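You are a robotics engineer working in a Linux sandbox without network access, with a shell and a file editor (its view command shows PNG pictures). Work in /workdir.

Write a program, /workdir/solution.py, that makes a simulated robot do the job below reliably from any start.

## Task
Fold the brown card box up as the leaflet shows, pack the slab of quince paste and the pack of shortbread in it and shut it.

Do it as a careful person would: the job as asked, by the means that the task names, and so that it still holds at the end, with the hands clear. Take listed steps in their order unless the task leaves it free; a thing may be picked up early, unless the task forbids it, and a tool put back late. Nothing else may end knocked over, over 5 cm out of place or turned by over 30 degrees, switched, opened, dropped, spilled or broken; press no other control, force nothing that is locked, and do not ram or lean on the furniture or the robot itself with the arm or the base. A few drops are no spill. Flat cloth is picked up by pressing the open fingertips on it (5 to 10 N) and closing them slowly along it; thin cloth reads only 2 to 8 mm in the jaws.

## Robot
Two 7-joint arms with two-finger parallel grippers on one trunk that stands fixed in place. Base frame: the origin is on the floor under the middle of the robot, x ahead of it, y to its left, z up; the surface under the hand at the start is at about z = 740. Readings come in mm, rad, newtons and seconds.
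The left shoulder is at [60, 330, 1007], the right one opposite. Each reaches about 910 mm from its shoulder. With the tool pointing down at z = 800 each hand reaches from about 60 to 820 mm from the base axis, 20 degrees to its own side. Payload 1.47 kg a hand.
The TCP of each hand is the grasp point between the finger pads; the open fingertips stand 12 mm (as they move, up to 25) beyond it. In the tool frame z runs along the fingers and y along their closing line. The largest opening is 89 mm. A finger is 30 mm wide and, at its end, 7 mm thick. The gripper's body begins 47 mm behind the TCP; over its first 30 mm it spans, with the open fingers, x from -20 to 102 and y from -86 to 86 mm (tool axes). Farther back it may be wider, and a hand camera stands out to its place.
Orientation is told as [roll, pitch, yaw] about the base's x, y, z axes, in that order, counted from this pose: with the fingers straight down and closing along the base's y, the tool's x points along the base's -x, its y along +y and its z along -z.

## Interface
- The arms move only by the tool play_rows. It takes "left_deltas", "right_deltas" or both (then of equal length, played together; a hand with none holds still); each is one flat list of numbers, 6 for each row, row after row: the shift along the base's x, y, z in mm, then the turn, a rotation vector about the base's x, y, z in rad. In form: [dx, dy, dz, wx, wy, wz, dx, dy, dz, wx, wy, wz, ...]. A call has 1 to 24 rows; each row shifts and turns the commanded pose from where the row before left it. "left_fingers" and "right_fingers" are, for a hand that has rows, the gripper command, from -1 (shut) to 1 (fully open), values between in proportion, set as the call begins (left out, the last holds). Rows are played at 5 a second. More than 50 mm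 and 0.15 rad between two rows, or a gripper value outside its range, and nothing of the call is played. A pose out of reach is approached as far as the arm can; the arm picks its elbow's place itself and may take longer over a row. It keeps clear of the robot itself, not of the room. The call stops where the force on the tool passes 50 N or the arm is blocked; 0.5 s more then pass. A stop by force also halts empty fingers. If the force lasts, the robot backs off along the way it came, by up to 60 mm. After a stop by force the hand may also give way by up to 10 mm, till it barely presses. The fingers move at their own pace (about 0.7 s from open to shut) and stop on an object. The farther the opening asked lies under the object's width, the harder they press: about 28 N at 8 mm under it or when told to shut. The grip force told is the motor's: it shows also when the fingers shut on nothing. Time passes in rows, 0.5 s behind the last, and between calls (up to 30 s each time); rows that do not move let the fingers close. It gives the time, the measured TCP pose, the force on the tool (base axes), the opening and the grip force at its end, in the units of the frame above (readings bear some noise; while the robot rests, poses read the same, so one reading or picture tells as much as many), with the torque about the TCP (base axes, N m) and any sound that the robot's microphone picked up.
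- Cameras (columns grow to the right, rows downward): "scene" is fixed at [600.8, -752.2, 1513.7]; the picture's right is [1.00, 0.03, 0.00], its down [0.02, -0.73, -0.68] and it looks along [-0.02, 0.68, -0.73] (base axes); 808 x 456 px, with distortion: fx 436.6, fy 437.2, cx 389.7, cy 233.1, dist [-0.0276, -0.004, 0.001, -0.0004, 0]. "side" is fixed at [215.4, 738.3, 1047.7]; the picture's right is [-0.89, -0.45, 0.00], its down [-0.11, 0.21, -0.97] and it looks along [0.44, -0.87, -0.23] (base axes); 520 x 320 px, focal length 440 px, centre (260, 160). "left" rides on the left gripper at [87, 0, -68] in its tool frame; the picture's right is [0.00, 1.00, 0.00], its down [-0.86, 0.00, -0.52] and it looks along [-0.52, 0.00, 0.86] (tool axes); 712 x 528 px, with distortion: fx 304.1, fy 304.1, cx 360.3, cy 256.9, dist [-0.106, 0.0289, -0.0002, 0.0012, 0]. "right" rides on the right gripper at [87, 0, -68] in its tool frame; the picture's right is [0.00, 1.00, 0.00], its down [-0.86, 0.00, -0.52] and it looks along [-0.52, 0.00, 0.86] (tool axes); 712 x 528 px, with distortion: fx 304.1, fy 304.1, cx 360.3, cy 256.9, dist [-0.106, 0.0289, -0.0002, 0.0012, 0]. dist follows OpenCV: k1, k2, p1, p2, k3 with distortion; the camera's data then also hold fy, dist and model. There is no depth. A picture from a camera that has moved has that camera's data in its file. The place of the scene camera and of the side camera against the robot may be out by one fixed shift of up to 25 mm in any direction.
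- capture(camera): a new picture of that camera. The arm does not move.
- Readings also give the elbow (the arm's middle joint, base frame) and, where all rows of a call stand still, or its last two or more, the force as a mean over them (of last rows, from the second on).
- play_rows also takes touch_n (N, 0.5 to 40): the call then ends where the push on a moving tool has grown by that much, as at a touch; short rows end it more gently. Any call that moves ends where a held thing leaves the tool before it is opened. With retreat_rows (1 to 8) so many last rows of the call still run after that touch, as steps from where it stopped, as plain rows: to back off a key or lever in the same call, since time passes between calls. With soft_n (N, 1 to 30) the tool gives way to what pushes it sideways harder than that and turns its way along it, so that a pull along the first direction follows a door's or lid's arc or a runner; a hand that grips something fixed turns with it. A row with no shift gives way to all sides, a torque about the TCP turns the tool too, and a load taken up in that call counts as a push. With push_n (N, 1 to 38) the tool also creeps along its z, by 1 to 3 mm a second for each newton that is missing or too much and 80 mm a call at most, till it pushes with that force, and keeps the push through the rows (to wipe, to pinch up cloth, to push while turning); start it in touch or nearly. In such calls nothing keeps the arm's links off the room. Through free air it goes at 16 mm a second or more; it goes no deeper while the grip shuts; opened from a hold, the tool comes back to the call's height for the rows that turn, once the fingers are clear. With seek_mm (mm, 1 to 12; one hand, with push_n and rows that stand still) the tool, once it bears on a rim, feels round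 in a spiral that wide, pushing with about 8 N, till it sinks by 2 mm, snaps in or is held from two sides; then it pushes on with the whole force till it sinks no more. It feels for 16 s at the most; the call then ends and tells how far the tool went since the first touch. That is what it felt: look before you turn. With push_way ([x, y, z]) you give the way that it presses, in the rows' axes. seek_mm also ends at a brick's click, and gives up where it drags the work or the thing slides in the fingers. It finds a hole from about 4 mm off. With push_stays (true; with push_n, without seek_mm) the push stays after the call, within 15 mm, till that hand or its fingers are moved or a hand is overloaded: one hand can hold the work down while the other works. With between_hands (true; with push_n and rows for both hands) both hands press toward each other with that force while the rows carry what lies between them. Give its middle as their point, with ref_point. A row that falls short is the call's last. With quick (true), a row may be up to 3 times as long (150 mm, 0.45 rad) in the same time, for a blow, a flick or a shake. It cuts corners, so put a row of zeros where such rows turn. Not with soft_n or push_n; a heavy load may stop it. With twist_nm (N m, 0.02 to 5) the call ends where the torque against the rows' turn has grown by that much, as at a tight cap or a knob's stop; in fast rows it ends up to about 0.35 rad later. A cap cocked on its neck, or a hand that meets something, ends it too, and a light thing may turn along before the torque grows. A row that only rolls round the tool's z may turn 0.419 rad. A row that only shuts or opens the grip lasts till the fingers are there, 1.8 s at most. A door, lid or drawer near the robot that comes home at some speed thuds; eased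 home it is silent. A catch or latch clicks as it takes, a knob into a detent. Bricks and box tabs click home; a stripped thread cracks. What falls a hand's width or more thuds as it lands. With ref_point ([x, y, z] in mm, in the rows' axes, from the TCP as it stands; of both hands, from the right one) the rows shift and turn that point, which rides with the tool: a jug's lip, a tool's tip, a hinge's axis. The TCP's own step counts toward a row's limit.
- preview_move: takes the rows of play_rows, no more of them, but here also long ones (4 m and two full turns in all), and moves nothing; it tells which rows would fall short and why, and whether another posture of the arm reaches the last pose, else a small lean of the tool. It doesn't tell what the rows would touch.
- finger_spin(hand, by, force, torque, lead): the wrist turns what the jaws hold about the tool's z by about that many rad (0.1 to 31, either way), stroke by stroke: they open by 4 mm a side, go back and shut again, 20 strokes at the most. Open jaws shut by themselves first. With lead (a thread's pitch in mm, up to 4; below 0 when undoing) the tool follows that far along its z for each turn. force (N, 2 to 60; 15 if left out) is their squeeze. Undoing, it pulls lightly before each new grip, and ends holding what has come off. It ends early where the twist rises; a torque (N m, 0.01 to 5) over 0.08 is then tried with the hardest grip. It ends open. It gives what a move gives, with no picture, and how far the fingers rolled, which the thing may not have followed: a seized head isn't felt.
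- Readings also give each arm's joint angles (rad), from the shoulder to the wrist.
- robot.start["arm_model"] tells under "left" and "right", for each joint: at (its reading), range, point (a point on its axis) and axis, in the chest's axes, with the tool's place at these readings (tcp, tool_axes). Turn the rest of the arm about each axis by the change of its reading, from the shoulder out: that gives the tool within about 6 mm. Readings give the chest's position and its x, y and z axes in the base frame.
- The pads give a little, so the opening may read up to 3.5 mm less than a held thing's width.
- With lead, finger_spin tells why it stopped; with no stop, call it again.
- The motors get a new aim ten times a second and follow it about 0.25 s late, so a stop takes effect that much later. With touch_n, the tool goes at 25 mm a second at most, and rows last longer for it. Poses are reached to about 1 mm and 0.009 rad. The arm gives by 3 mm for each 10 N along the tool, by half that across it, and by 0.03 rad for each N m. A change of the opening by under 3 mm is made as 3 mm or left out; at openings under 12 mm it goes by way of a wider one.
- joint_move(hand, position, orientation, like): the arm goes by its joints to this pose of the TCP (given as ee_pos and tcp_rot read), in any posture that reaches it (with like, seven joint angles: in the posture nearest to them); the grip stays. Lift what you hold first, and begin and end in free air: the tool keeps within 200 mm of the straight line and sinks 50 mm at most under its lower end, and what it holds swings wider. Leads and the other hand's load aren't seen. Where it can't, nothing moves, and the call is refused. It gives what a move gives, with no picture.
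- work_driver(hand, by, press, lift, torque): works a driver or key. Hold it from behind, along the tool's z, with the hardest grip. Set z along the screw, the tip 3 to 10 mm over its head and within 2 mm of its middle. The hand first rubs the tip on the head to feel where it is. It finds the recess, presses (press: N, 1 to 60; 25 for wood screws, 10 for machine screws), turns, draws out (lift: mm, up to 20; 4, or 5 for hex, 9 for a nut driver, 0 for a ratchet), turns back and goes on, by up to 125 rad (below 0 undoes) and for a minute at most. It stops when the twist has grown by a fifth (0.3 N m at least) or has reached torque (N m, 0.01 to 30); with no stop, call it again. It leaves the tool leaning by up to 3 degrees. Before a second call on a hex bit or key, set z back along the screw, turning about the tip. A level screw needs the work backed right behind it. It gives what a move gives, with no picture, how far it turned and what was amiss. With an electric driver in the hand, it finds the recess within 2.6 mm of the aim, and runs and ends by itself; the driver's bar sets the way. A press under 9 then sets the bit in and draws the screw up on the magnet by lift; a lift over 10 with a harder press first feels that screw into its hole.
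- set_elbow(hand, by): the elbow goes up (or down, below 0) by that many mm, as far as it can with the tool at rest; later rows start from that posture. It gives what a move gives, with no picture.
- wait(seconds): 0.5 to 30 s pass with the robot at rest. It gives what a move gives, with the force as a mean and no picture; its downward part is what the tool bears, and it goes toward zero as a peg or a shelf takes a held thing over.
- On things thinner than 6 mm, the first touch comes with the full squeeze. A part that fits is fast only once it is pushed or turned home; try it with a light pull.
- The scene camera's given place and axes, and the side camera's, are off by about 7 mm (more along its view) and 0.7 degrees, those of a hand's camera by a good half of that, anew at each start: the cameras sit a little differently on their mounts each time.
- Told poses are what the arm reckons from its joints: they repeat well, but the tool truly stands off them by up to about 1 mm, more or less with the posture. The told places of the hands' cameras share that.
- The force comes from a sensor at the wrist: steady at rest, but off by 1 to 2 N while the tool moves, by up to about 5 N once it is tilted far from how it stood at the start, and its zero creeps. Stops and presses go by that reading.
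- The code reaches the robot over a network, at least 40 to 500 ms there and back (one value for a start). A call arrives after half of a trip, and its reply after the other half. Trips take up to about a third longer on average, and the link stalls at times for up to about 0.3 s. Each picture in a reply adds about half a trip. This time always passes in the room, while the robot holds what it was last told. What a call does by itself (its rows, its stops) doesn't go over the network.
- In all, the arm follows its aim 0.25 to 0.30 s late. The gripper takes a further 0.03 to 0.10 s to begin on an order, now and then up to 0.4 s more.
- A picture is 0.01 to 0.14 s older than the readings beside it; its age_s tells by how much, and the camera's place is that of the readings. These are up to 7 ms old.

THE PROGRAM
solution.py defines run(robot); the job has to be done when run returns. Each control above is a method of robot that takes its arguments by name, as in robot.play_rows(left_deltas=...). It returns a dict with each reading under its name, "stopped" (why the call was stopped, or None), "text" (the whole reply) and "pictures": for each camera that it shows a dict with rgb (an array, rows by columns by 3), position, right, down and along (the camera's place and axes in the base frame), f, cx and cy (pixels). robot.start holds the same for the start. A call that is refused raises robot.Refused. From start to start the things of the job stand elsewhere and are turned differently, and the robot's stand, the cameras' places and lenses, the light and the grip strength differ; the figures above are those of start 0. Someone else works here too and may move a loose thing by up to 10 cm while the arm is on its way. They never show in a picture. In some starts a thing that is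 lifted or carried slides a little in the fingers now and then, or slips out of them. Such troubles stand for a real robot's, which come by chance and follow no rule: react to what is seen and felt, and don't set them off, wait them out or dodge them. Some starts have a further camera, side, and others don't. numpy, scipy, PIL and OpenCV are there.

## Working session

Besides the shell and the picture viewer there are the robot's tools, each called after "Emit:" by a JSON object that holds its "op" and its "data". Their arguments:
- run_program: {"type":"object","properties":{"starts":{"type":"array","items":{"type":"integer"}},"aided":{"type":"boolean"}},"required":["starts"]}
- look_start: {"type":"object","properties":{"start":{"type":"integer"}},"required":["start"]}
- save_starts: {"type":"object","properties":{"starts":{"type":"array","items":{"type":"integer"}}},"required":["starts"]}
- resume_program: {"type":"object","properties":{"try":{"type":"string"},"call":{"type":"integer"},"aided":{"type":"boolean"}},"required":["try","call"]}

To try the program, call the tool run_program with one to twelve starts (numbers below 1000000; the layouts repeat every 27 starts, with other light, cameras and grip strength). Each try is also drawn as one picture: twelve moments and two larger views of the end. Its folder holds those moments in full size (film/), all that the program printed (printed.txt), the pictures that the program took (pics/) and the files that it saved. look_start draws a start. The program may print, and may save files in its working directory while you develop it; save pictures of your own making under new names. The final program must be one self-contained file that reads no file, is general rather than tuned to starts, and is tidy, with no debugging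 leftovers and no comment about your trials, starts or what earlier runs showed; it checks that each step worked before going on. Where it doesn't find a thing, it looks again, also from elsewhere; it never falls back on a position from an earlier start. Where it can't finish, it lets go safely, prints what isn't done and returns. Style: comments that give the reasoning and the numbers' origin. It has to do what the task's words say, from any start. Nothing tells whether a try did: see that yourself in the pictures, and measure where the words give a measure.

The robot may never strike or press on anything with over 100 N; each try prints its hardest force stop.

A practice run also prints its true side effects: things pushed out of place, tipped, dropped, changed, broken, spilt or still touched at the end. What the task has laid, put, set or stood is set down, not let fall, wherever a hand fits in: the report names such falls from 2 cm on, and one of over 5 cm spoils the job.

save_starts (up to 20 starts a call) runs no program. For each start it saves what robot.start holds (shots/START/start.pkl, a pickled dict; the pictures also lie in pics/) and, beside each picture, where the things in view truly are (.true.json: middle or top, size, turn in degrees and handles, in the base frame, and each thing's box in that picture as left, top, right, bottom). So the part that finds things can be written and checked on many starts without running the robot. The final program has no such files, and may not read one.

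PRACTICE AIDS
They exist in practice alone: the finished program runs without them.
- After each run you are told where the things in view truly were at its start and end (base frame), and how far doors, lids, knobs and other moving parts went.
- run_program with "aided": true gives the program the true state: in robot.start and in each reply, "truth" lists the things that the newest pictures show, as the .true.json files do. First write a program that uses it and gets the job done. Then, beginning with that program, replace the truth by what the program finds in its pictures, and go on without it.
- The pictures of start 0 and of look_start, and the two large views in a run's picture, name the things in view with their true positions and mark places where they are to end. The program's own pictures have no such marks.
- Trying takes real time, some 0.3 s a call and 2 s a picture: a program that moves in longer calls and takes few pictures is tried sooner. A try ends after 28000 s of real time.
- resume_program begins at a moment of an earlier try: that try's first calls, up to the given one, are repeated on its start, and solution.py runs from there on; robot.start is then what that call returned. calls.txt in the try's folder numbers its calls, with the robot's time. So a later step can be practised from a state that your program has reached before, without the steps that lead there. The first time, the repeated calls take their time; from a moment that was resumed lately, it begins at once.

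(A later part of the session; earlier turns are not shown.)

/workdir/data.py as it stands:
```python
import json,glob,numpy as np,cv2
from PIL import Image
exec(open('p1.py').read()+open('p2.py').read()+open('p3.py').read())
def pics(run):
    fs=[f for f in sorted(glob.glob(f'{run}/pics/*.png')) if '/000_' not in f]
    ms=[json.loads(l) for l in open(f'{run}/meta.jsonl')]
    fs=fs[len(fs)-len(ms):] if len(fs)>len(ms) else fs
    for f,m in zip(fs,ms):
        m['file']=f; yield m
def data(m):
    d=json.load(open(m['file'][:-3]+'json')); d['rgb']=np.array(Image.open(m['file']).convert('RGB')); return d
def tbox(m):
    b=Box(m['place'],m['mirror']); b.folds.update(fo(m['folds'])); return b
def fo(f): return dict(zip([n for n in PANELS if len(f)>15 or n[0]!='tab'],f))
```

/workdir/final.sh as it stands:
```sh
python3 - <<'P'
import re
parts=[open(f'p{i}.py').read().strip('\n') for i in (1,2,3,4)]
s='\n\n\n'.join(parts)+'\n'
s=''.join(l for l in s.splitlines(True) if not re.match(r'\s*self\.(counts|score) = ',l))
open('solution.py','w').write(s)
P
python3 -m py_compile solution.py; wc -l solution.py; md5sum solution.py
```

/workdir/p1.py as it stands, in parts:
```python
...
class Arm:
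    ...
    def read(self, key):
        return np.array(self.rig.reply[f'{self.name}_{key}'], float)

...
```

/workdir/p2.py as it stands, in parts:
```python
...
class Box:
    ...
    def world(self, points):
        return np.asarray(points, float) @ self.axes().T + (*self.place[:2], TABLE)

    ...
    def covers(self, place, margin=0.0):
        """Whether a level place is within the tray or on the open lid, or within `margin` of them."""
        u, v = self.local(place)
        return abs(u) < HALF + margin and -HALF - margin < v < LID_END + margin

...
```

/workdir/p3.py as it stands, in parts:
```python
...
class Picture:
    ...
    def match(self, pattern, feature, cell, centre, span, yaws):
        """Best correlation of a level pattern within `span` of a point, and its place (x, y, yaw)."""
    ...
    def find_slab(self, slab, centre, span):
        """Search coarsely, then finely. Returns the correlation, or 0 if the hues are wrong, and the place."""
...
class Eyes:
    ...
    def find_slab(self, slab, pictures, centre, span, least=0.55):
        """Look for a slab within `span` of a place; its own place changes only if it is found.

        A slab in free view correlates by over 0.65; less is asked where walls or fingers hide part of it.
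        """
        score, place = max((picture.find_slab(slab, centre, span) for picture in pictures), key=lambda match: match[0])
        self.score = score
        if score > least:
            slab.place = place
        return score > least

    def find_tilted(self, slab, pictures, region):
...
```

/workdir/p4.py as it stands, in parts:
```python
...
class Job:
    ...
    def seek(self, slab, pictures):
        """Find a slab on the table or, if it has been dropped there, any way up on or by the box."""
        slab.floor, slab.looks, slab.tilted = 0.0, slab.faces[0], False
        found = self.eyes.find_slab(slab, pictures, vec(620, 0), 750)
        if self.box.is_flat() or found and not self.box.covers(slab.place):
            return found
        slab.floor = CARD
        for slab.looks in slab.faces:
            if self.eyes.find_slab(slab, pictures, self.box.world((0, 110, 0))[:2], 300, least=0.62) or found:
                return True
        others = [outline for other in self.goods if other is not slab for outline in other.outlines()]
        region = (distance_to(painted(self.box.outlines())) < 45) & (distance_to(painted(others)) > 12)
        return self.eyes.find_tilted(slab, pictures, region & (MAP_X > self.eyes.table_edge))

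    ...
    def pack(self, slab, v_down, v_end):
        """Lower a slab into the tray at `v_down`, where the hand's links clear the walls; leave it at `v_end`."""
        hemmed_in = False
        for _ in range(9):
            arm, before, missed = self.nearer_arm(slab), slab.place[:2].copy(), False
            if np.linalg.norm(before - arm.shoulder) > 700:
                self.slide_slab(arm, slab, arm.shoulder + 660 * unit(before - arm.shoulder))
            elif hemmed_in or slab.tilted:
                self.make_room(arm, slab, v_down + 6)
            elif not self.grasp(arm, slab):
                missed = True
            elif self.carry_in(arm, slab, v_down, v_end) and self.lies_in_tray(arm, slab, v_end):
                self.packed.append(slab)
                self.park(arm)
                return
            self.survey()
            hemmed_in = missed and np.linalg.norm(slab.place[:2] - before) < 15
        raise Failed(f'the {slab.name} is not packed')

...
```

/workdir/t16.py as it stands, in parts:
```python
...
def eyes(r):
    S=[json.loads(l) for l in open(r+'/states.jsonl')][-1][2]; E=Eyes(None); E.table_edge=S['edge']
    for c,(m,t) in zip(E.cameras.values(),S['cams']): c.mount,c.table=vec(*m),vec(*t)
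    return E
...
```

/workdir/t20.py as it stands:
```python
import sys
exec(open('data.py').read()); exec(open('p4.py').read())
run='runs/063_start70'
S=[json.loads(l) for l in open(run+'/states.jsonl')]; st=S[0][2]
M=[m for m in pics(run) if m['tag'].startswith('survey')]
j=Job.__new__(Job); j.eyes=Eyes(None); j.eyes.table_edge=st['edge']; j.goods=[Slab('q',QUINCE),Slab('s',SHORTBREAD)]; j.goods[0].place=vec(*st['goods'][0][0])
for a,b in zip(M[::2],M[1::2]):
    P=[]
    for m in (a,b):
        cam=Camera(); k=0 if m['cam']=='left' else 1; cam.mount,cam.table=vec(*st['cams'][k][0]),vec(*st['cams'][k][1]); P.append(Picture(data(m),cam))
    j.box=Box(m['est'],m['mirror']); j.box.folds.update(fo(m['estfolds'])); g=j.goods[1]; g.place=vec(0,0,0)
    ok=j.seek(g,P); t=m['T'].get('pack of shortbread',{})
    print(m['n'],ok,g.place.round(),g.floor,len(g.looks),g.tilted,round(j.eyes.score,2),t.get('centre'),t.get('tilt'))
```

```bash
cd /workdir && python3 - <<'P'
s=open('p4.py').read()
old="""        for slab.looks in slab.faces:
            if self.eyes.find_slab(slab, pictures, self.box.world((0, 110, 0))[:2], 300, least=0.62) or found:
                return True
"""
new="""        for slab.looks in slab.faces:
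            # Off the box more is asked, for the leaflet's print resembles a slab's underside (up to 0.65).
            score = self.eyes.find_slab(slab, pictures, self.box.world((0, 110, 0))[:2], 300, least=0.62)
            if found or score > (0 if self.box.covers(slab.place) else 0.68):
                return True
"""
assert old in s
s=s.replace(old,new)
old="""        hemmed_in = False
        for _ in range(9):"""
assert old in s
s=s.replace(old,"""        hemmed_in = False
        for _ in range(14):""")
open('p4.py','w').write(s)
s=open('p3.py').read()
old='''        """Look for a slab within `span` of a place; its own place changes only if it is found.

        A slab in free view correlates by over 0.65; less is asked where walls or fingers hide part of it.
        """
        score, place = max((picture.find_slab(slab, centre, span) for picture in pictures), key=lambda match: match[0])
        self.score = score
        if score > least:
            slab.place = place
        return score > least
'''
new='''        """Look for a slab within `span` of a place. Returns how well it correlates, or 0 if it is not found.

        A slab in free view correlates by over 0.65; less is asked where walls or fingers hide part of it.
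        """
        score, place = max((picture.find_slab(slab, centre, span) for picture in pictures), key=lambda match: match[0])
        self.score = score
        if score <= least:
            return 0.0
        slab.place = place
        return score
'''
assert old in s
s=s.replace(old,new)
open('p3.py','w').write(s)
P
grep -n "find_slab" p4.py dev.py data.py; python3 t20.py; sed -n 296,465p p4.py
```

```text
p4.py:63:        found = self.eyes.find_slab(slab, pictures, vec(620, 0), 750)
p4.py:69:            score = self.eyes.find_slab(slab, pictures, self.box.world((0, 110, 0))[:2], 300, least=0.62)
p4.py:543:            seen = self.eyes.find_slab(slab, [self.eyes.take(arm)], before[:2], 120, least=0.42)
p4.py:587:        if self.eyes.find_slab(slab, [picture], arm.aim[:2], 50, least=0.42) and abs(slab.place[0] - arm.aim[0]) > 5:
p4.py:601:        if not self.eyes.find_slab(slab, [self.eyes.take(arm)], self.box.world((0, v, 0))[:2], 40):
dev.py:78:    def find_slab(s,slab,*a,**k):
dev.py:79:        ok=super().find_slab(slab,*a,**k); t=TR.T.get(slab.name)
12 True [539. 106.  10.] 3.0 5 False 0.81 [541.0, 105.0, 751.0] 0
24 True [520.  34.   2.] 3.0 5 False 0.82 [523.0, 34.0, 751.0] 0
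36 True [514. -78.  -2.] 3.0 5 False 0.79 [516.0, -78.0, 751.0] 0
47 True [514. -79.  -2.] 3.0 5 False 0.79 [516.0, -78.0, 751.0] 0
61 True [512. -73. 174.] 3.0 5 False 0.76 [514.0, -72.0, 751.0] 0
73 True [545. 130. 173.] 3.0 5 False 0.77 [545.0, 131.0, 751.0] 0
80 True [544. 131. 173.] 3.0 5 False 0.81 [545.0, 131.0, 751.0] 0
87 True [543. 131. 173.] 3.0 5 False 0.84 [545.0, 131.0, 751.0] 0
99 True [512. -26.   0.] 38.0 2 True 0.5 [518.0, -22.0, 769.0] 90
106 True [516. -26.   0.] 38.0 2 True 0.5 [518.0, -22.0, 769.0] 90
109 True [518. -30.   0.] 38.0 2 True 0.51 [518.0, -22.0, 769.0] 90
112 True [512. -26.   0.] 38.0 2 True 0.5 [518.0, -22.0, 769.0] 90

        stands = None
        for _ in range(3):
            if stands is None:
                if self.box.folds[name] < 10:
                    self.prise(arm, holder, crease, length, force, 40)
                self.box.folds[name] = 19.0
                self.look(arm)
                arm.move(pad(length + 10, 45), pad(length + 10, 30), step=10, width=width)
                arm.move(pad(length + 8, 3), step=10)
                # The edge now stands clear of the table and rides up the pad, till the tip is behind the panel.
                arm.move(*[crease.on_panel(a, length - 2, lean, width, drop=9) for a in range(14, 47, 4)],
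                         pad(0.43 * length, 0.58 * length), pad(0.25 * length, radius - 2), on_panel(90), step=7)
            else:
                astride = length * polar(stands)[0] + 10
                arm.move(pad(astride, length + 20), pad(astride, radius), on_panel(90), step=7)
                over += 4
            arm.move(*[on_panel(a) for a in np.linspace(90, over, 9)], step=7)
            arm.move(*[shifted(arm.aim, (on_panel(over) - arm.pose())[:3])] * 2)   # make up what the arm gives
            self.rig.wait(DWELL)
            arm.reckon_aim()
            arm.move(*[crease.on_panel(a, radius, 0, width) for a in np.linspace(over, 85, 7)],
                     crease.pad(20, radius, 0, width), step=8)
            arm.move(crease.pad(20, 110, 0, width), step=15)
            self.box.folds[name] = KEEPS * over
            stands = self.check_fold(arm, name, np.arange(40, 116, 0.75))
            if stands is None:
                self.box.folds[name] = 0.0
            elif stands >= least:
                return
        raise Failed('a panel would not stay folded')

    def fold_sides(self):
        self.park(self.front_arm, -90)
        self.hold(self.lid_arm, 45, 25)
        for su in (1, -1):
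            # Beyond 142 degrees the ears would be bent back by the panels that still lie flat.
            crease = Crease(self.box, (su * HALF, -45), (su, 0), -90)
            self.fold_up(self.front_arm, self.lid_arm, ('side', su), crease, WALL, 42, 15, over=141, least=74)
        self.lid_arm.let_off(90 * UP)

    def fold_ear(self, su, sv, over):
        """Turn an ear with the nearly shut fingers as a fork: a push would only bend the side over."""
        arm = self.front_arm

        def at(angle, height=28):
            along, across = 38 * polar(angle)
            return self.box.pose((su * (HALF - across), sv * (EAR_HINGE + along), height), su * sv * (angle - 90))

        stands = 0.0
        for _ in range(3):
            arm.travel(at(stands, 95), 95, width=45)
            self.look(arm)
            arm.move(at(stands), step=15)
            arm.move(at(stands), width=9)
            arm.move(*[at(a) for a in np.linspace(stands, over, 22)])
            self.rig.wait(DWELL)
            arm.move(*[at(a) for a in np.linspace(over, 85, 9)])
            arm.move(at(85), at(85), at(85, 95), step=20, width=25)
            self.box.folds['ear', su, sv] = 86.0
            stands = self.check_fold(arm, ('ear', su, sv), np.arange(30, 116, 1.0)) or 0.0
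            self.box.folds['ear', su, sv] = stands
            if stands > 75:
                return
        raise Failed('an ear would not stay folded in')

    def fold_ears(self):
        self.hold(self.lid_arm, 235, 25, force=25)
        for su, sv, over in ((-1, -1, 150), (1, -1, 150), (1, 1, 156), (-1, 1, 156)):
            self.fold_ear(su, sv, over)
        self.park(self.front_arm)
        self.lid_arm.let_off(90 * UP)

    def raise_front(self, crease):
        """Stand the front wall up, with the wall top and the inner wall above it."""
        arm, width = self.front_arm, 30.0
        # Prised at the far edge, it is the wall top that gives. It keeps enough to let a finger under.
        self.prise(arm, self.lid_arm, Crease(self.box, (0, -146), (0, -1), 0), INNER_END - 146, 11, 58)
        self.scoop(arm, crease, INNER_END - HALF - 2, width)
        # The tip stays low till it is under the front wall itself: a push farther out would fold the wall top.
        arm.move(crease.pad(85, 7, 42, width), crease.pad(48, 7, 42, width), step=4)
        arm.move(*[crease.on_panel(angle, 49, np.clip(80 - angle, 0, 42), width) for angle in range(10, 96, 5)], step=7)
        self.rig.wait(3)

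    def crease_wall_top(self, crease):
        """Crease the wall top by pulling the front wall out from under the fork that holds the inner wall.

        A crease softens once it gives, so of the two close ones only the first to give takes the
        fold. If that is the inner wall's, the wall cannot be rolled far enough for the tabs.
        """
        arm, width = self.front_arm, 16.0
        arm.move(crease.pad(8, 48, 0, 30), step=5)
        arm.move(crease.pad(8, 48, 0, width), crease.pad(8, 48, 0, width), step=3, width=width)
        arm.move(*[crease.on_panel(a, 47, -25 * min(1, (85 - a) / 70), width, -1) for a in np.linspace(85, 1, 24)])
        self.rig.wait(10)
        arm.move(crease.pad(42, 35, 0, width, -1), step=5)
        arm.move(arm.aim, width=60)
        arm.move(crease.pad(40, 120, 0, width, -1), step=10)
        self.box.folds.update(front=35.0, top=44.0)
        return (self.check_fold(arm, 'top', np.arange(0, 90, 2.0)) or 0) > 15

    def tuck_inner_wall(self, crease, again):
        """The inner finger rolls the inner wall over and down; the jaws then shut on the double wall."""
        arm, width = self.front_arm, 42.0

        def behind(front, top, lean, gap=0.0):
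            slope = front + top
            distance, height = WALL * polar(front) + 36 * polar(slope) + (CARD / 2 + gap) * polar(slope - 90)
            return crease.pad(distance, height + CARD / 2, lean, width, -1)

        if again:
            # Once rolled, the walls spring back to a hook that leans out at about 42 degrees. The outer
            # finger stands it up; the inner one keeps clear meanwhile, or the hook would catch the ears.
            arm.move(crease.on_panel(40, 120, 42, OPEN), width=OPEN)
            arm.move(crease.on_panel(35, 70, 42, OPEN), crease.on_panel(33, 45, 42, OPEN),
                     crease.on_panel(78, 47, 42, width), step=5)
            arm.move(*[arm.aim] * 4, width=width)
            arm.move(crease.on_panel(89, 47, 42, width), crease.pad(2, 47, 20, width), step=3, swing=3)
        else:
            arm.move(shifted(behind(35, 45, 40, 25), 60 * UP), width=width)
            arm.move(behind(35, 45, 40, 25), behind(35, 45, 40), step=10)
            arm.move(behind(60, 52, 40), behind(88, 60, 36), step=5)
            arm.move(behind(89, 75, 28), behind(90, 90, 20), step=3)
        arm.move(*[crease.pad(2, height, lean, width) for height, lean in ((44, 8), (36, 0), (6, 0))],
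                 step=2, swing=2.3)
        # The tabs scrape over the base; the fingers rise as they shut, which lifts the inner wall a little.
        for width, height in ((30, 7), (22, 10), (16, 13), (10, 13), (0, 12)):
            arm.move(*[crease.pad(2, height, 0, max(width, 10))] * 4, width=width)
        # Pushed down as the grip eases, the pads slip and draw the inner wall's tabs into their slots.
        arm.move(shifted(arm.aim, -arm.compliance() @ ((30 - arm.force()[2]) * UP)), step=3)
        arm.move(*[arm.aim] * 4, width=30)
        arm.move(crease.pad(2, 100, 0, 10), step=10)
        self.box.folds.update(front=90.0, top=77.0, inner=102.0)
        self.box.folds.update({name: 89.0 for name in PANELS if name[0] == 'side' or name[::2] == ('ear', -1)})
        self.look(arm)

    def press_tabs_home(self):
        arm = self.front_arm
        arm.move(self.box.pose((0, -81, RIM + 12), 0), width=0)
        arm.tare()
        arm.touch(self.box.pose((0, -81, RIM - 8), 0), 3.0)
        for force in (12, 20):
            if self.rig.heard.count('click') < 2:
                arm.load(force * UP, rows=8)
        arm.let_off(60 * UP)
        return self.rig.heard.count('click') >= 2

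    def fold_front(self):
        self.hold(self.lid_arm, 25, 24, width=0, force=28)
        crease = Crease(self.box, (0, -HALF), (0, -1), 0)
        self.rig.heard = ''
        for _ in range(3):
            self.raise_front(crease)
            if self.crease_wall_top(crease):
                break
            self.box.folds.update(front=0.0, top=0.0)
        else:
            raise Failed('the front wall could not be raised')
        for attempt in range(3):
            self.tuck_inner_wall(crease, again=attempt > 0)
            if self.press_tabs_home():
                break
        else:
            raise Failed('the tabs of the inner wall did not click into their slots')
        self.park(self.front_arm, -90)
        self.lid_arm.let_off(110 * UP)

    def hold_front_wall(self):
        self.hold(self.front_arm, -HALF - CARD / 2, -30, force=20, level=RIM)
```

```bash
cd /workdir && cat p1.py p2.py
```

```text
"""Fold the brown card box, pack the quince paste and the shortbread, shut the lid.

The flat blank is first slid to a place where both arms reach all of it. One hand then holds it
down while the other folds. The hand cameras follow the box with a model of its panels.

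Lengths are in mm, forces in N, angles in degrees. A pose is (x, y, z, spin, lean x, lean y): the
place of the shut fingertips, the hand's turn about its own axis (0: camera on the far side), and
a level vector that tells how far, and which way, the hand's body leans from upright.
"""
import re

import cv2
import numpy as np
from scipy.spatial.transform import Rotation

TABLE = 740.0                       # height of the table top, as given
UP = np.array([0.0, 0.0, 1.0])
SHUT_TIP = 25.0                     # the shut fingertips stand this far beyond the TCP
OPEN = 89.0                         # largest opening
FINGER_WIDE, FINGER_THICK = 30.0, 7.0


class Failed(Exception):
    """A step could not be done; the message says which."""


def vec(*values):
    return np.array(values, float)


def unit(vector):
    return vector / np.linalg.norm(vector)


def polar(angle):
    return vec(np.cos(np.radians(angle)), np.sin(np.radians(angle)))


def turn(angle, axis=UP):
    return Rotation.from_rotvec(np.radians(angle) * np.asarray(axis, float)).as_matrix()


def leaning(lean):
    """Rotation that tips the upright towards the level vector `lean`, by that vector's length."""
    return turn(1.0, (-lean[1], lean[0], 0.0))


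def tool_axes(pose):
    return leaning(pose[4:]) @ turn(pose[3]) @ np.diag([1.0, -1.0, -1.0])


def shifted(pose, shift):
    return pose + np.r_[shift, 0.0, 0.0, 0.0]


def at_least(pose, height):
    return np.r_[pose[:2], max(pose[2], TABLE + height), pose[3:]]


def wrapped(angle, period=360.0):
    return (angle + period / 2) % period - period / 2


def tip_setback(width):
    """How far the fingertips stand behind their shut place: each swings on a link 55 mm long."""
    return 54.7 - np.sqrt(55.0 ** 2 - (width / 2 - 9.0) ** 2)


def hand_pose(point, spin, lean=(0.0, 0.0), width=0.0, offset=(0.0, 0.0)):
    """Pose that puts the fingertips' middle, or the place `offset` beside it, at `point`."""
    return np.r_[np.asarray(point, float) - leaning(lean) @ vec(*offset, tip_setback(width)), spin, lean]


# ------------------------------------------------------------------------------------------------
# The arms

class Rig:
    """The robot with its newest readings; plays paths of poses as rows."""

    def __init__(self, robot):
        self.robot = robot
        self.reply = robot.start
        self.heard = ''
        self.left, self.right = Arm(self, 'left'), Arm(self, 'right')

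    def call(self, control, **arguments):
        reply = getattr(self.robot, control)(**arguments)
        if control != 'capture':        # a picture comes without readings
            self.reply = reply
        self.heard += reply.get('heard') or ''
        return reply

    def wait(self, seconds):
        self.call('wait', seconds=seconds)

    def play(self, paths, widths=None, carrying=False, **options):
        """Play one list of poses for each arm. Returns None, or 'touch', 'slip' or 'blocked'."""
        arms, count = list(paths), max(len(path) for path in paths.values())
        rows = [[paths[arm][min(row, len(paths[arm]) - 1)] for arm in arms] for row in range(count)]
        for arm, width in (widths or {}).items():
            options[arm.name + '_fingers'] = float(np.clip(2 * width / OPEN - 1, -1, 1))
        stops = 0
        while rows and stops < 5:
            # A stop sets the aims back, so that the way to the next row may take several.
            parts = max(len(arm.path(pose, step=45, swing=7.1)) for arm, pose in zip(arms, rows[0]))
            rows[:1] = np.linspace([arm.aim for arm in arms], rows[0], parts + 1)[1:]
            deltas = {arm.name + '_deltas': arm.rows(path) for arm, path in zip(arms, zip(*rows[:24]))}
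            stopped = self.call('play_rows', **deltas, **options)['stopped']
            for arm in arms:
                arm.catch_up(stopped or 'out of reach' in self.reply['text'])
            if not stopped:
                rows = rows[24:]
                continue
            holders = [arm for arm in (self.left, self.right) if arm.press and arm not in arms]
            if 'as was asked' in stopped:
                return 'touch'
            if 'held thing left' in stopped:
                # Leaving card that the fingers only pressed on is told as a slip too.
                if carrying:
                    return 'slip'
            elif holders and f'{holders[0].name} hand' in stopped:
                # A jolt of the box has overloaded the hand that holds it, and so ended its push.
                holders[0].catch_up(stopped)
                holders[0].bear_down(holders[0].press)
            else:
                return 'blocked'
            row = re.search(r'row (\d+)', stopped)
            rows = rows[min(max(1, int(row.group(1)) - 1) if row else 0, len(rows) - 1):]
            stops += 1
        return 'blocked' if rows else None


class Arm:
    """One arm. `aim` is the commanded pose, which under load is not where the hand stands."""

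    def __init__(self, rig, name):
        self.rig, self.name = rig, name
        self.side = 1.0 if name == 'left' else -1.0
        self.model = rig.robot.start['arm_model'][name]
        self.shoulder = vec(*self.model['point'][0][:2])
        self.zero = np.zeros(3)
        self.press = 0.0        # the force with which the hand is to hold the box down
        self.aim = np.zeros(6)
        self.aim = self.pose()

    def read(self, key):
        return np.array(self.rig.reply[f'{self.name}_{key}'], float)

    def force(self):
        return self.read('ft_force') - self.zero

    def tare(self):
        """In free air: take the force reading as zero, and the aim as reached."""
        self.zero = self.read('ft_force')
        self.aim = self.pose()

    def pose(self):
        axes = Rotation.from_euler('xyz', self.read('tcp_rot')).as_matrix() @ np.diag([-1.0, 1.0, -1.0])
        up = -axes[:, 2]
        lean = np.degrees(up[:2] / np.sinc(np.arccos(min(up[2], 1.0)) / np.pi))
        ahead = leaning(lean).T @ axes[:, 0]
        spin = self.aim[3] + wrapped(np.degrees(np.arctan2(ahead[1], ahead[0])) - self.aim[3])
        return np.r_[self.read('ee_pos') - SHUT_TIP * up, spin, lean]

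    def compliance(self):
        """How far the fingertips give per newton, as a matrix: soft joints, and a soft hand."""
        axes, points, frame, origin = [], [], np.eye(3), np.zeros(3)
        changes = np.degrees(self.read('joint angles') - self.model['at'])
        for axis, point, change in zip(self.model['axis'], self.model['point'], changes):
            axes.append(frame @ axis)
            points.append(frame @ point + origin)
            frame = turn(change, axes[-1]) @ frame
            origin = points[-1] - frame @ point
        along = tool_axes(self.aim)[:, 2]
        levers = np.cross(axes, frame @ self.model['tcp'] + origin + 20 * along - np.array(points))
        # Fitted to how the hand gives way when it pushes on the table; the outer joints are softer.
        joints = 0.82e-6 * vec(1, 1, 1.5, 1.5, 1.5, 1.9, 1.9)
        return (levers.T * joints) @ levers + 0.17 * np.eye(3) + 0.13 * np.outer(along, along)

    def rows(self, path):
        deltas = []
        for pose in path:
            before, after = tool_axes(self.aim), tool_axes(pose)
            deltas += list(pose[:3] - self.aim[:3] - SHUT_TIP * (after - before)[:, 2])
            deltas += list(Rotation.from_matrix(after @ before.T).as_rotvec())
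            self.aim = np.array(pose, float)
        return [float(delta) for delta in deltas]

    def catch_up(self, stopped):
        """Rows are relative, so errors add up: in free air the measured pose corrects the aim."""
        if stopped:
            self.aim = self.pose()
        elif np.linalg.norm(self.force()) < 1.5:
            self.aim = self.aim + 0.6 * (self.pose() - self.aim)

    def reckon_aim(self):
        """After a force-led push the aim lies beyond the hand by what the arm gives."""
        self.aim[:3] = self.pose()[:3] - self.compliance() @ self.force()

    def path(self, *poses, step=30.0, swing=7.0):
        """Straight lines through the poses, in rows of at most `step` mm and `swing` degrees."""
        rows, start = [], self.aim
        for pose in poses:
            change = pose - start
            count = int(max(1, np.ceil(np.linalg.norm(change[:3]) / step), np.ceil(np.linalg.norm(change[3:]) / swing)))
            rows += [start + change * (row + 1) / count for row in range(count)]
            start = pose
        return rows

    def attempt(self, *poses, step=30.0, swing=7.0, width=None, **options):
        widths = None if width is None else {self: width}
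        return self.rig.play({self: self.path(*poses, step=step, swing=swing)}, widths, **options)

    def move(self, *poses, **options):
        if self.attempt(*poses, **options) == 'blocked':
            raise Failed(f'the {self.name} hand was blocked')

    def touch(self, pose, force=2.0, step=2.0):
        """Go slowly towards the pose; True if the hand met something on the way."""
        return self.attempt(pose, step=step, touch_n=force) is not None

    def raised(self, height):
        return at_least(self.aim, height)

    def travel(self, pose, height, width=None):
        """Go to a pose with an empty hand, by way of a safe height over the table."""
        self.keep_unwound()
        self.move(self.raised(height), at_least(pose, height), pose, step=40, width=width)
        self.tare()

    def push(self, way, force, poses=None, rows=5, **options):
        """Creep along `way` till the push is `force`, and keep it so through the poses."""
        self.move(*(poses or [self.aim] * rows), push_n=float(force), push_way=[float(x) for x in way], **options)
        self.reckon_aim()

    def load(self, reaction, rows=7, **options):
        """Build up a force on the hand; creeping the way the arm gives keeps side forces out."""
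        way = -unit(self.compliance() @ reaction)
        self.push(way, -reaction @ way, rows=rows, **options)

    def bear_down(self, force):
        """Press down, and keep pressing while the other hand works."""
        self.press = force
        self.load(force * UP, push_stays=True)

    def let_off(self, shift):
        """Take the load off where the hand stands, so that it drags nothing along; then leave."""
        self.press = 0.0
        self.reckon_aim()
        here = np.r_[self.pose()[:3], self.aim[3:]]
        self.move(*self.path(here, step=8), shifted(here, shift), step=15)
        self.tare()

    def lean_to_reach(self, point):
        """Upright, the hand reaches 725 mm from the shoulder; each degree of lean adds 4 mm."""
        out = np.asarray(point[:2]) - self.shoulder
        return -unit(out) * np.clip((np.linalg.norm(out) - 690) / 4, 0, 40)

    def outlook(self, x=520, y=250):
        """High over the table, with the camera looking nearly straight down."""
        return vec(x, y * self.side, TABLE + 370, 0, -24, 0)

    def unwind(self):
        """Go to the outlook by the joints, into a posture with the elbow up and all joints in mid range."""
        self.move(self.raised(370), np.r_[450, 300 * self.side, TABLE + 370, self.aim[3:]], step=40)
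        pose = self.outlook()
        axes = tool_axes(pose)
        reply = self.rig.call(
            'joint_move', hand=self.name, position=[float(x) for x in pose[:3] - SHUT_TIP * axes[:, 2]],
            orientation=[float(x) for x in Rotation.from_matrix(axes @ np.diag([-1.0, 1.0, -1.0])).as_euler('xyz')],
            like=[0.0, 0.2, 0.3, 1.6, 0.0, 1.3, 0.1])
        self.aim = pose
        self.tare()
        if reply['stopped']:
            raise Failed(f'the {self.name} arm was blocked')

    def keep_unwound(self):
        """Near the shoulder the first and third joints can wind up against each other, towards their ends."""
        if abs(self.read('joint angles')[0]) > 1.9:
            self.unwind()

    def let_go(self):
        """Set down a slab if the hand has one, open a little, and rise clear."""
        width = float(self.read('width'))
        self.let_off(np.zeros(3))
        if width > 40 and self.read('finger_force') > 8:
            self.touch(np.r_[self.aim[:2], TABLE + 2, self.aim[3:]], 4.0, step=4)
        self.move(self.aim, width=width + 10)
        self.move(self.raised(260), step=15)


# ------------------------------------------------------------------------------------------------
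# The things. Box axes: origin under the middle of the base, u across the blank and away from the
# robot, v along it towards the lid, z up. The sizes are measured from pictures of the flat blank.

CARD = 3.0              # thickness
HALF = 86.6             # from the middle of the base to its four creases
WALL = 54.9             # height of the walls between creases
RIM = WALL + CARD       # height of the folded front wall's top
EAR_HINGE = 83.2        # v of the creases between the sides and their ears
LID_HALF = 82.0         # u of the wings' creases
LID = 163.1             # from the lid's crease to the flap's
LID_END = HALF + WALL + LID
WING, FLAP = 46.7, 46.7
INNER_HINGE, INNER_END = 148.6, 201.2   # -v of the inner wall's crease and of its edge
SLAB = vec(125.0, 52.0, 17.0)           # both goods


def both_sides(half):
    return half + [(-u, v) for u, v in half[::-1]]


def make_panels():
    """name: (parent, point on the crease, way out from the crease, outline), all as it lies flat."""
    top = HALF + WALL
    panels = {
        'base': (None, (0, 0), (0, 1), both_sides([(HALF, -HALF), (HALF, HALF)])),
        'front': ('base', (0, -HALF), (0, -1), both_sides([(HALF, -top), (HALF, -HALF)])),
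        'top': ('front', (0, -top), (0, -1), both_sides([(83.6, -INNER_HINGE), (83.6, -top)])),
        'inner': ('top', (0, -INNER_HINGE), (0, -1), both_sides([(80.5, -INNER_END), (83.6, -INNER_HINGE)])),
        'back': ('base', (0, HALF), (0, 1), both_sides([(HALF, HALF), (HALF, top)])),
        'lid': ('back', (0, top), (0, 1), both_sides([(83.1, top), (83.1, LID_END)])),
        'flap': ('lid', (0, LID_END), (0, 1), both_sides([(77.3, LID_END), (65.2, LID_END + FLAP)])),
    }
    side = vec((HALF, -EAR_HINGE), (top, -EAR_HINGE), (top, EAR_HINGE), (HALF, EAR_HINGE))
    ear = vec((89, EAR_HINGE), (139.5, EAR_HINGE), (139.5, 123), (129.4, 143), (89, 143))
    wing = vec((0, 146), (10, 150.2), (26, 163.8), (39, 184), (WING, 200.4), (WING, 279.8), (0, 298.4)) + (LID_HALF, 0)
    tab = vec((27, -INNER_END), (60, -INNER_END), (60, -204), (27, -204))
    for su in (-1, 1):
        panels['side', su] = ('base', (su * HALF, 0), (su, 0), side * (su, 1))
        panels['wing', su] = ('lid', (su * LID_HALF, 0), (su, 0), wing * (su, 1))
        panels['tab', su] = ('inner', (0, -INNER_END), (0, -1), tab * (su, 1))
        for sv in (-1, 1):
            panels['ear', su, sv] = (('side', su), (0, sv * EAR_HINGE), (0, sv), ear * (su, sv))
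    return {name: (parent, vec(*at, 0), vec(*out, 0), np.c_[outline, np.zeros(len(outline))])
            for name, (parent, at, out, outline) in panels.items()}


def rim_of(outline, spacing=5.0):
    """Points along a panel's edges on both of its faces, and the way the edge runs at each."""
    points, ways = [], []
    for start, end in zip(outline, np.roll(outline, -1, 0)):
        way, length = unit(end - start), np.linalg.norm(end - start)
        for along in np.linspace(3, length - 3, max(1, int(length / spacing))):
            points += [start + along * way + face * CARD / 2 * UP for face in (-1, 1)]
            ways += [way, way]
    return np.array(points), np.array(ways)


PANELS = make_panels()
RIMS = {name: rim_of(panel[3]) for name, panel in PANELS.items()}


class Box:
    """Where the box lies and how far each crease is folded.

    The blank is the same on both sides of its long axis. So where the lid points to the robot's
    right, the box axes are simply mirrored (`mirror` is -1) and the hands swap their parts.
    """

    def __init__(self, place=(0.0, 0.0, 0.0), mirror=1.0):
        self.place = vec(*place)    # x, y, yaw
        self.mirror = mirror
        self.folds = dict.fromkeys(PANELS, 0.0)

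    def is_flat(self):
        return not any(self.folds.values())

    def axes(self):
        return turn(self.place[2]) * (1.0, self.mirror, 1.0)

    def world(self, points):
        return np.asarray(points, float) @ self.axes().T + (*self.place[:2], TABLE)

    def local(self, place):
        """A level place in box axes."""
        return (place[:2] - self.place[:2]) @ self.axes()[:2, :2]

    def covers(self, place, margin=0.0):
        """Whether a level place is within the tray or on the open lid, or within `margin` of them."""
        u, v = self.local(place)
        return abs(u) < HALF + margin and -HALF - margin < v < LID_END + margin

    def pose(self, point, spin, lean=(0.0, 0.0), width=0.0, offset=(0.0, 0.0)):
        """As hand_pose, with everything given in box axes."""
        pose = hand_pose(point, spin, lean, width, offset)
        return np.r_[self.world(pose[:3]), self.mirror * spin + self.place[2], self.axes()[:2, :2] @ pose[4:]]

    def frames(self):
        """For each panel the rotation and shift that take its flat mid-plane to the robot's axes."""
        frames = {None: (self.axes(), self.world(CARD / 2 * UP))}
        for name, (parent, at, out, _) in PANELS.items():
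            rotation, shift = frames[parent]
            fold = turn(self.folds[name], np.cross(out, UP))
            frames[name] = (rotation @ fold, shift + rotation @ (at - fold @ at))
        del frames[None]
        return frames

    def outlines(self):
        return [PANELS[name][3] @ rotation.T + shift for name, (rotation, shift) in self.frames().items()]

    def rim(self):
        frames = self.frames().items()
        return (np.vstack([RIMS[name][0] @ rotation.T + shift for name, (rotation, shift) in frames]),
                np.vstack([RIMS[name][1] @ rotation.T for name, (rotation, _) in frames]))

    def in_line(self, eye, points, beyond=np.inf):
        """Which of the rays from the eye through these points meet card, short of `beyond` times their length."""
        meets = np.zeros(len(points), bool)
        for name, (rotation, shift) in self.frames().items():
            outline = PANELS[name][3]
            start, rays = (eye - shift) @ rotation, (points - eye) @ rotation
            inwards = np.cross(UP, np.roll(outline, -1, 0) - outline)
            inwards *= np.sign(inwards[0] @ (outline[2] - outline[0]))
            for face in (-CARD / 2, CARD / 2):
                reach = (face - start[2]) / (rays[:, 2] + 1e-9)
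                inside = (start + reach[:, None] * rays) @ inwards.T >= (outline * inwards).sum(1)
                meets |= inside.all(1) & (reach > 0) & (reach < beyond)
        return meets


# How the goods look from above: rectangles (half length, half width) one over the other, each with
# its colour as told under "Seeing". The first two are the pack and its white sleeve, which is all
# that the underside shows; the shortbread has a framed label on top.
QUINCE = [((62.5, 26), (0.7, 0.1, -1.1)), ((31.5, 26), (-0.04, 0.2, -0.05))]
SHORTBREAD = [((62.5, 26), (-0.01, 0.09, 0.02)), ((31.5, 26), (-0.03, 0.19, 0.0)), ((30.5, 22.5), (0.06, 0.02, -0.15)),
              ((29.2, 21.2), (0.18, 0.03, -0.42)), ((27.7, 19.7), (0.09, 0.02, -0.24))]


class Slab:
    """One of the goods: its name, its place (x, y, yaw) and the height of what it lies on."""

    def __init__(self, name, looks):
        self.name, self.faces = name, (looks, looks[:2])
        self.looks = looks          # of the face that is up
        self.place = None
        self.floor = 0.0
        self.tilted = False         # on its edge or leaning, after a fall

    def top(self):
        return TABLE + self.floor + SLAB[2]

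    def point(self, height, along=0.0):
        return np.r_[self.place[:2] + along * polar(self.place[2]), TABLE + self.floor + height]

    def outlines(self):
        corners = vec((1, 1, 0), (-1, 1, 0), (-1, -1, 0), (1, -1, 0)) * SLAB / 2
        return [corners @ turn(self.place[2]).T + self.point(SLAB[2])]
```

```bash
cd /workdir && cp exp.py exp_last.py && : > exp.py && sh final.sh && mkdir -p old/v074 && cp p1.py p2.py p3.py p4.py solution.py old/v074/ && awk 'length>120' solution.py | wc -l; grep -n "print(\|open(\|truth\|TR\.\|score\b" solution.py | head -30; cat p3.py | head -130
```

```text
1495 solution.py
5a1dd96f7c357149a172d7fd215685d0  solution.py
0
584:            score, place = self.match(pattern, toned, cell, np.r_[place[:2], slab.top()], span, yaws)
588:        return score * (np.median(np.linalg.norm(hues, axis=2)) < 0.42), place
719:        score, place = max((picture.find_slab(slab, centre, span) for picture in pictures), key=lambda match: match[0])
720:        if score <= least:
723:        return score
821:            score = self.eyes.find_slab(slab, pictures, self.box.world((0, 110, 0))[:2], 300, least=0.62)
822:            if found or score > (0 if self.box.covers(slab.place) else 0.68):
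1486:            print(f'Stopped, for {trouble}. Not done:', '; '.join(what for what, _ in steps[number:]))
1489:        print('The box is folded, packed and shut.')
1495:            print(f'The {arm.name} hand is not clear: {trouble}')
# ------------------------------------------------------------------------------------------------
# Seeing. Colours are logarithms (red over green, blue over green, green) less those of the table,
# which takes out each camera's cast and the light's strength.

CELL = 4.0                                  # the table is mapped from above in cells of this size
MAP_X, MAP_Y = np.meshgrid(np.arange(200, 1050, CELL), np.arange(-850, 850, CELL), indexing='ij')
FLUTE = 7.7                                 # pitch of the flutes that show in the card's cut edges
WARMTH = vec(1.0, 0.35, 0.0)                # 0 on the table, in its shadows too, and 0.13 on card


def painted(outlines):
    """The map's cells that these outlines cover."""
    mask = np.zeros(MAP_X.shape, np.uint8)
    for outline in outlines:
        cells = (outline[:, 1::-1] - (MAP_Y[0, 0], MAP_X[0, 0])) / CELL
        cv2.fillConvexPoly(mask, np.round(cells * 16).astype(np.int32), 1, cv2.LINE_8, 4)
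    return mask > 0


def distance_to(mask):
    return CELL * cv2.distanceTransform((~mask).astype(np.uint8), cv2.DIST_L2, 5)


def is_table(colours):
    return (abs(colours @ WARMTH) < 0.06) & (abs(colours[..., 1]) < 0.17) & (colours[..., 2] > -1.0)


def is_card(colours):
    return (colours @ WARMTH > 0.07) & (colours[..., 2] > -1.7)


def is_white(colours):
    return (colours[..., 1] > 0.1) & (colours @ WARMTH < 0.09) & (colours[..., 2] > -1.2)


def cardness(colours):
    """1 on card, -1 on the table, 0 on anything else."""
    return (is_card(colours) * 1.0 - is_table(colours))[..., None]


def toned(colours):
    """Colours weighted so that hue counts most, and neither glare nor deep shade outweighs the rest."""
    return np.nan_to_num(np.clip(colours, (-0.15, -0.15, -0.9), (0.3, 0.3, 0.3)) * (3.0, 3.0, 1.0))


def grid(halves, cell):
    """Level points, `cell` apart, out to these distances along x and y."""
    x, y = np.meshgrid(*[cell * np.arange(-(half // cell), half // cell + 1) for half in halves], indexing='ij')
    return np.dstack([x, y, np.zeros(x.shape)])


def box_pattern(box):
    """The box from above: 1 in a band inside its outline, -1 in a band outside."""
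    upright = Box()
    upright.folds = box.folds
    points = grid((170, 380), CELL) + TABLE * UP
    card = upright.in_line(1e5 * UP, points.reshape(-1, 3)).reshape(points.shape[:2])
    card = cv2.morphologyEx(card.astype(np.uint8), cv2.MORPH_CLOSE, np.ones((3, 3))) > 0
    return (np.where(card, 1.0, -1.0) * (distance_to(card) + distance_to(~card) <= 24))[..., None]


def slab_pattern(slab, cell):
    """A slab from above, with 7 mm of the shaded table or card round it."""
    points = abs(grid(SLAB[:2] / 2 + 7, cell)[..., :2])
    pattern = vec(0.03, -0.03, -0.3) if slab.floor == 0 else vec(0.12, 0.03, -0.8)
    for halves, colour in slab.looks:
        share = np.clip((halves - points) / cell + 0.5, 0, 1).prod(2)[..., None]
        pattern = (1 - share) * pattern + share * colour
    return toned(pattern)


class Camera:
    """What is learnt about a hand's camera: how it sits off its told place, and the table's colour."""

    def __init__(self):
        self.mount = np.zeros(6)    # shift in mm and turn in degrees, in its own axes
        self.table = np.zeros(3)


class Picture:
    def __init__(self, data, camera):
        self.data, self.camera = data, camera
        logs = np.log(cv2.GaussianBlur(data['rgb'].astype(np.float32), (0, 0), 0.7) + 8)
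        self.logs = np.dstack([logs[..., 0] - logs[..., 1], logs[..., 2] - logs[..., 1], logs[..., 1]])

    def frame(self):
        axes = np.array([self.data[key] for key in ('right', 'down', 'along')], float).T
        return self.data['position'] + axes @ self.camera.mount[:3], axes @ turn(1.0, self.camera.mount[3:])

    def pixels(self, points):
        eye, axes = self.frame()
        seen = (points - eye) @ axes
        depth = np.maximum(seen[..., 2], 1e-3)
        x, y = np.clip(seen[..., 0] / depth, -3, 3), np.clip(seen[..., 1] / depth, -3, 3)
        k1, k2, p1, p2, k3 = self.data.get('dist', np.zeros(5))
        r = x * x + y * y
        gain = 1 + r * (k1 + r * (k2 + r * k3))
        x, y = x * gain + 2 * p1 * x * y + p2 * (r + 2 * x * x), y * gain + p1 * (r + 2 * y * y) + 2 * p2 * x * y
        focal = self.data['f'], self.data.get('fy', self.data['f'])
        return np.stack([x, y], -1) * focal + (self.data['cx'], self.data['cy'])

    def colours(self, pixels):
        """The colours at a table of pixels; NaN outside the picture."""
        logs = cv2.remap(self.logs, pixels.astype(np.float32), None, cv2.INTER_LINEAR, borderValue=(np.nan,) * 3)
        return logs - self.camera.table

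    def from_above(self, height):
        return self.colours(self.pixels(np.dstack([MAP_X, MAP_Y, np.full(MAP_X.shape, TABLE + height)])))

    def learn_table(self):
        """The table is the yellower half of what lies straight under the outlook."""
        middle = self.from_above(0)[(MAP_X > 500) & (MAP_X < 750) & (abs(MAP_Y) < 550)] + self.camera.table
        middle = middle[middle[:, 1] < -0.12]
        yellow = middle[:, 2] - 4 * middle[:, 0]
        self.camera.table = np.median(middle[yellow > np.median(yellow)], 0)

    def match(self, pattern, feature, cell, centre, span, yaws):
        """Best correlation of a level pattern within `span` of a point, and its place (x, y, yaw)."""
        points = grid(span + cell * (np.array(pattern.shape[:2]) // 2), cell)
        results = []
        for yaw in yaws:
            view = feature(self.colours(self.pixels(centre + points @ turn(yaw).T)))
            scores = cv2.matchTemplate(view.astype(np.float32), pattern.astype(np.float32), cv2.TM_CCOEFF_NORMED)
            best = np.unravel_index(scores.argmax(), scores.shape)
            spot = centre + turn(yaw) @ points[tuple(np.add(best, np.array(pattern.shape[:2]) // 2))]
            results.append((float(scores[best]), np.r_[spot[:2], yaw]))
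        return max(results, key=lambda result: result[0])

    def find_slab(self, slab, centre, span):
        """Search coarsely, then finely. Returns the correlation, or 0 if the hues are wrong, and the place."""
```

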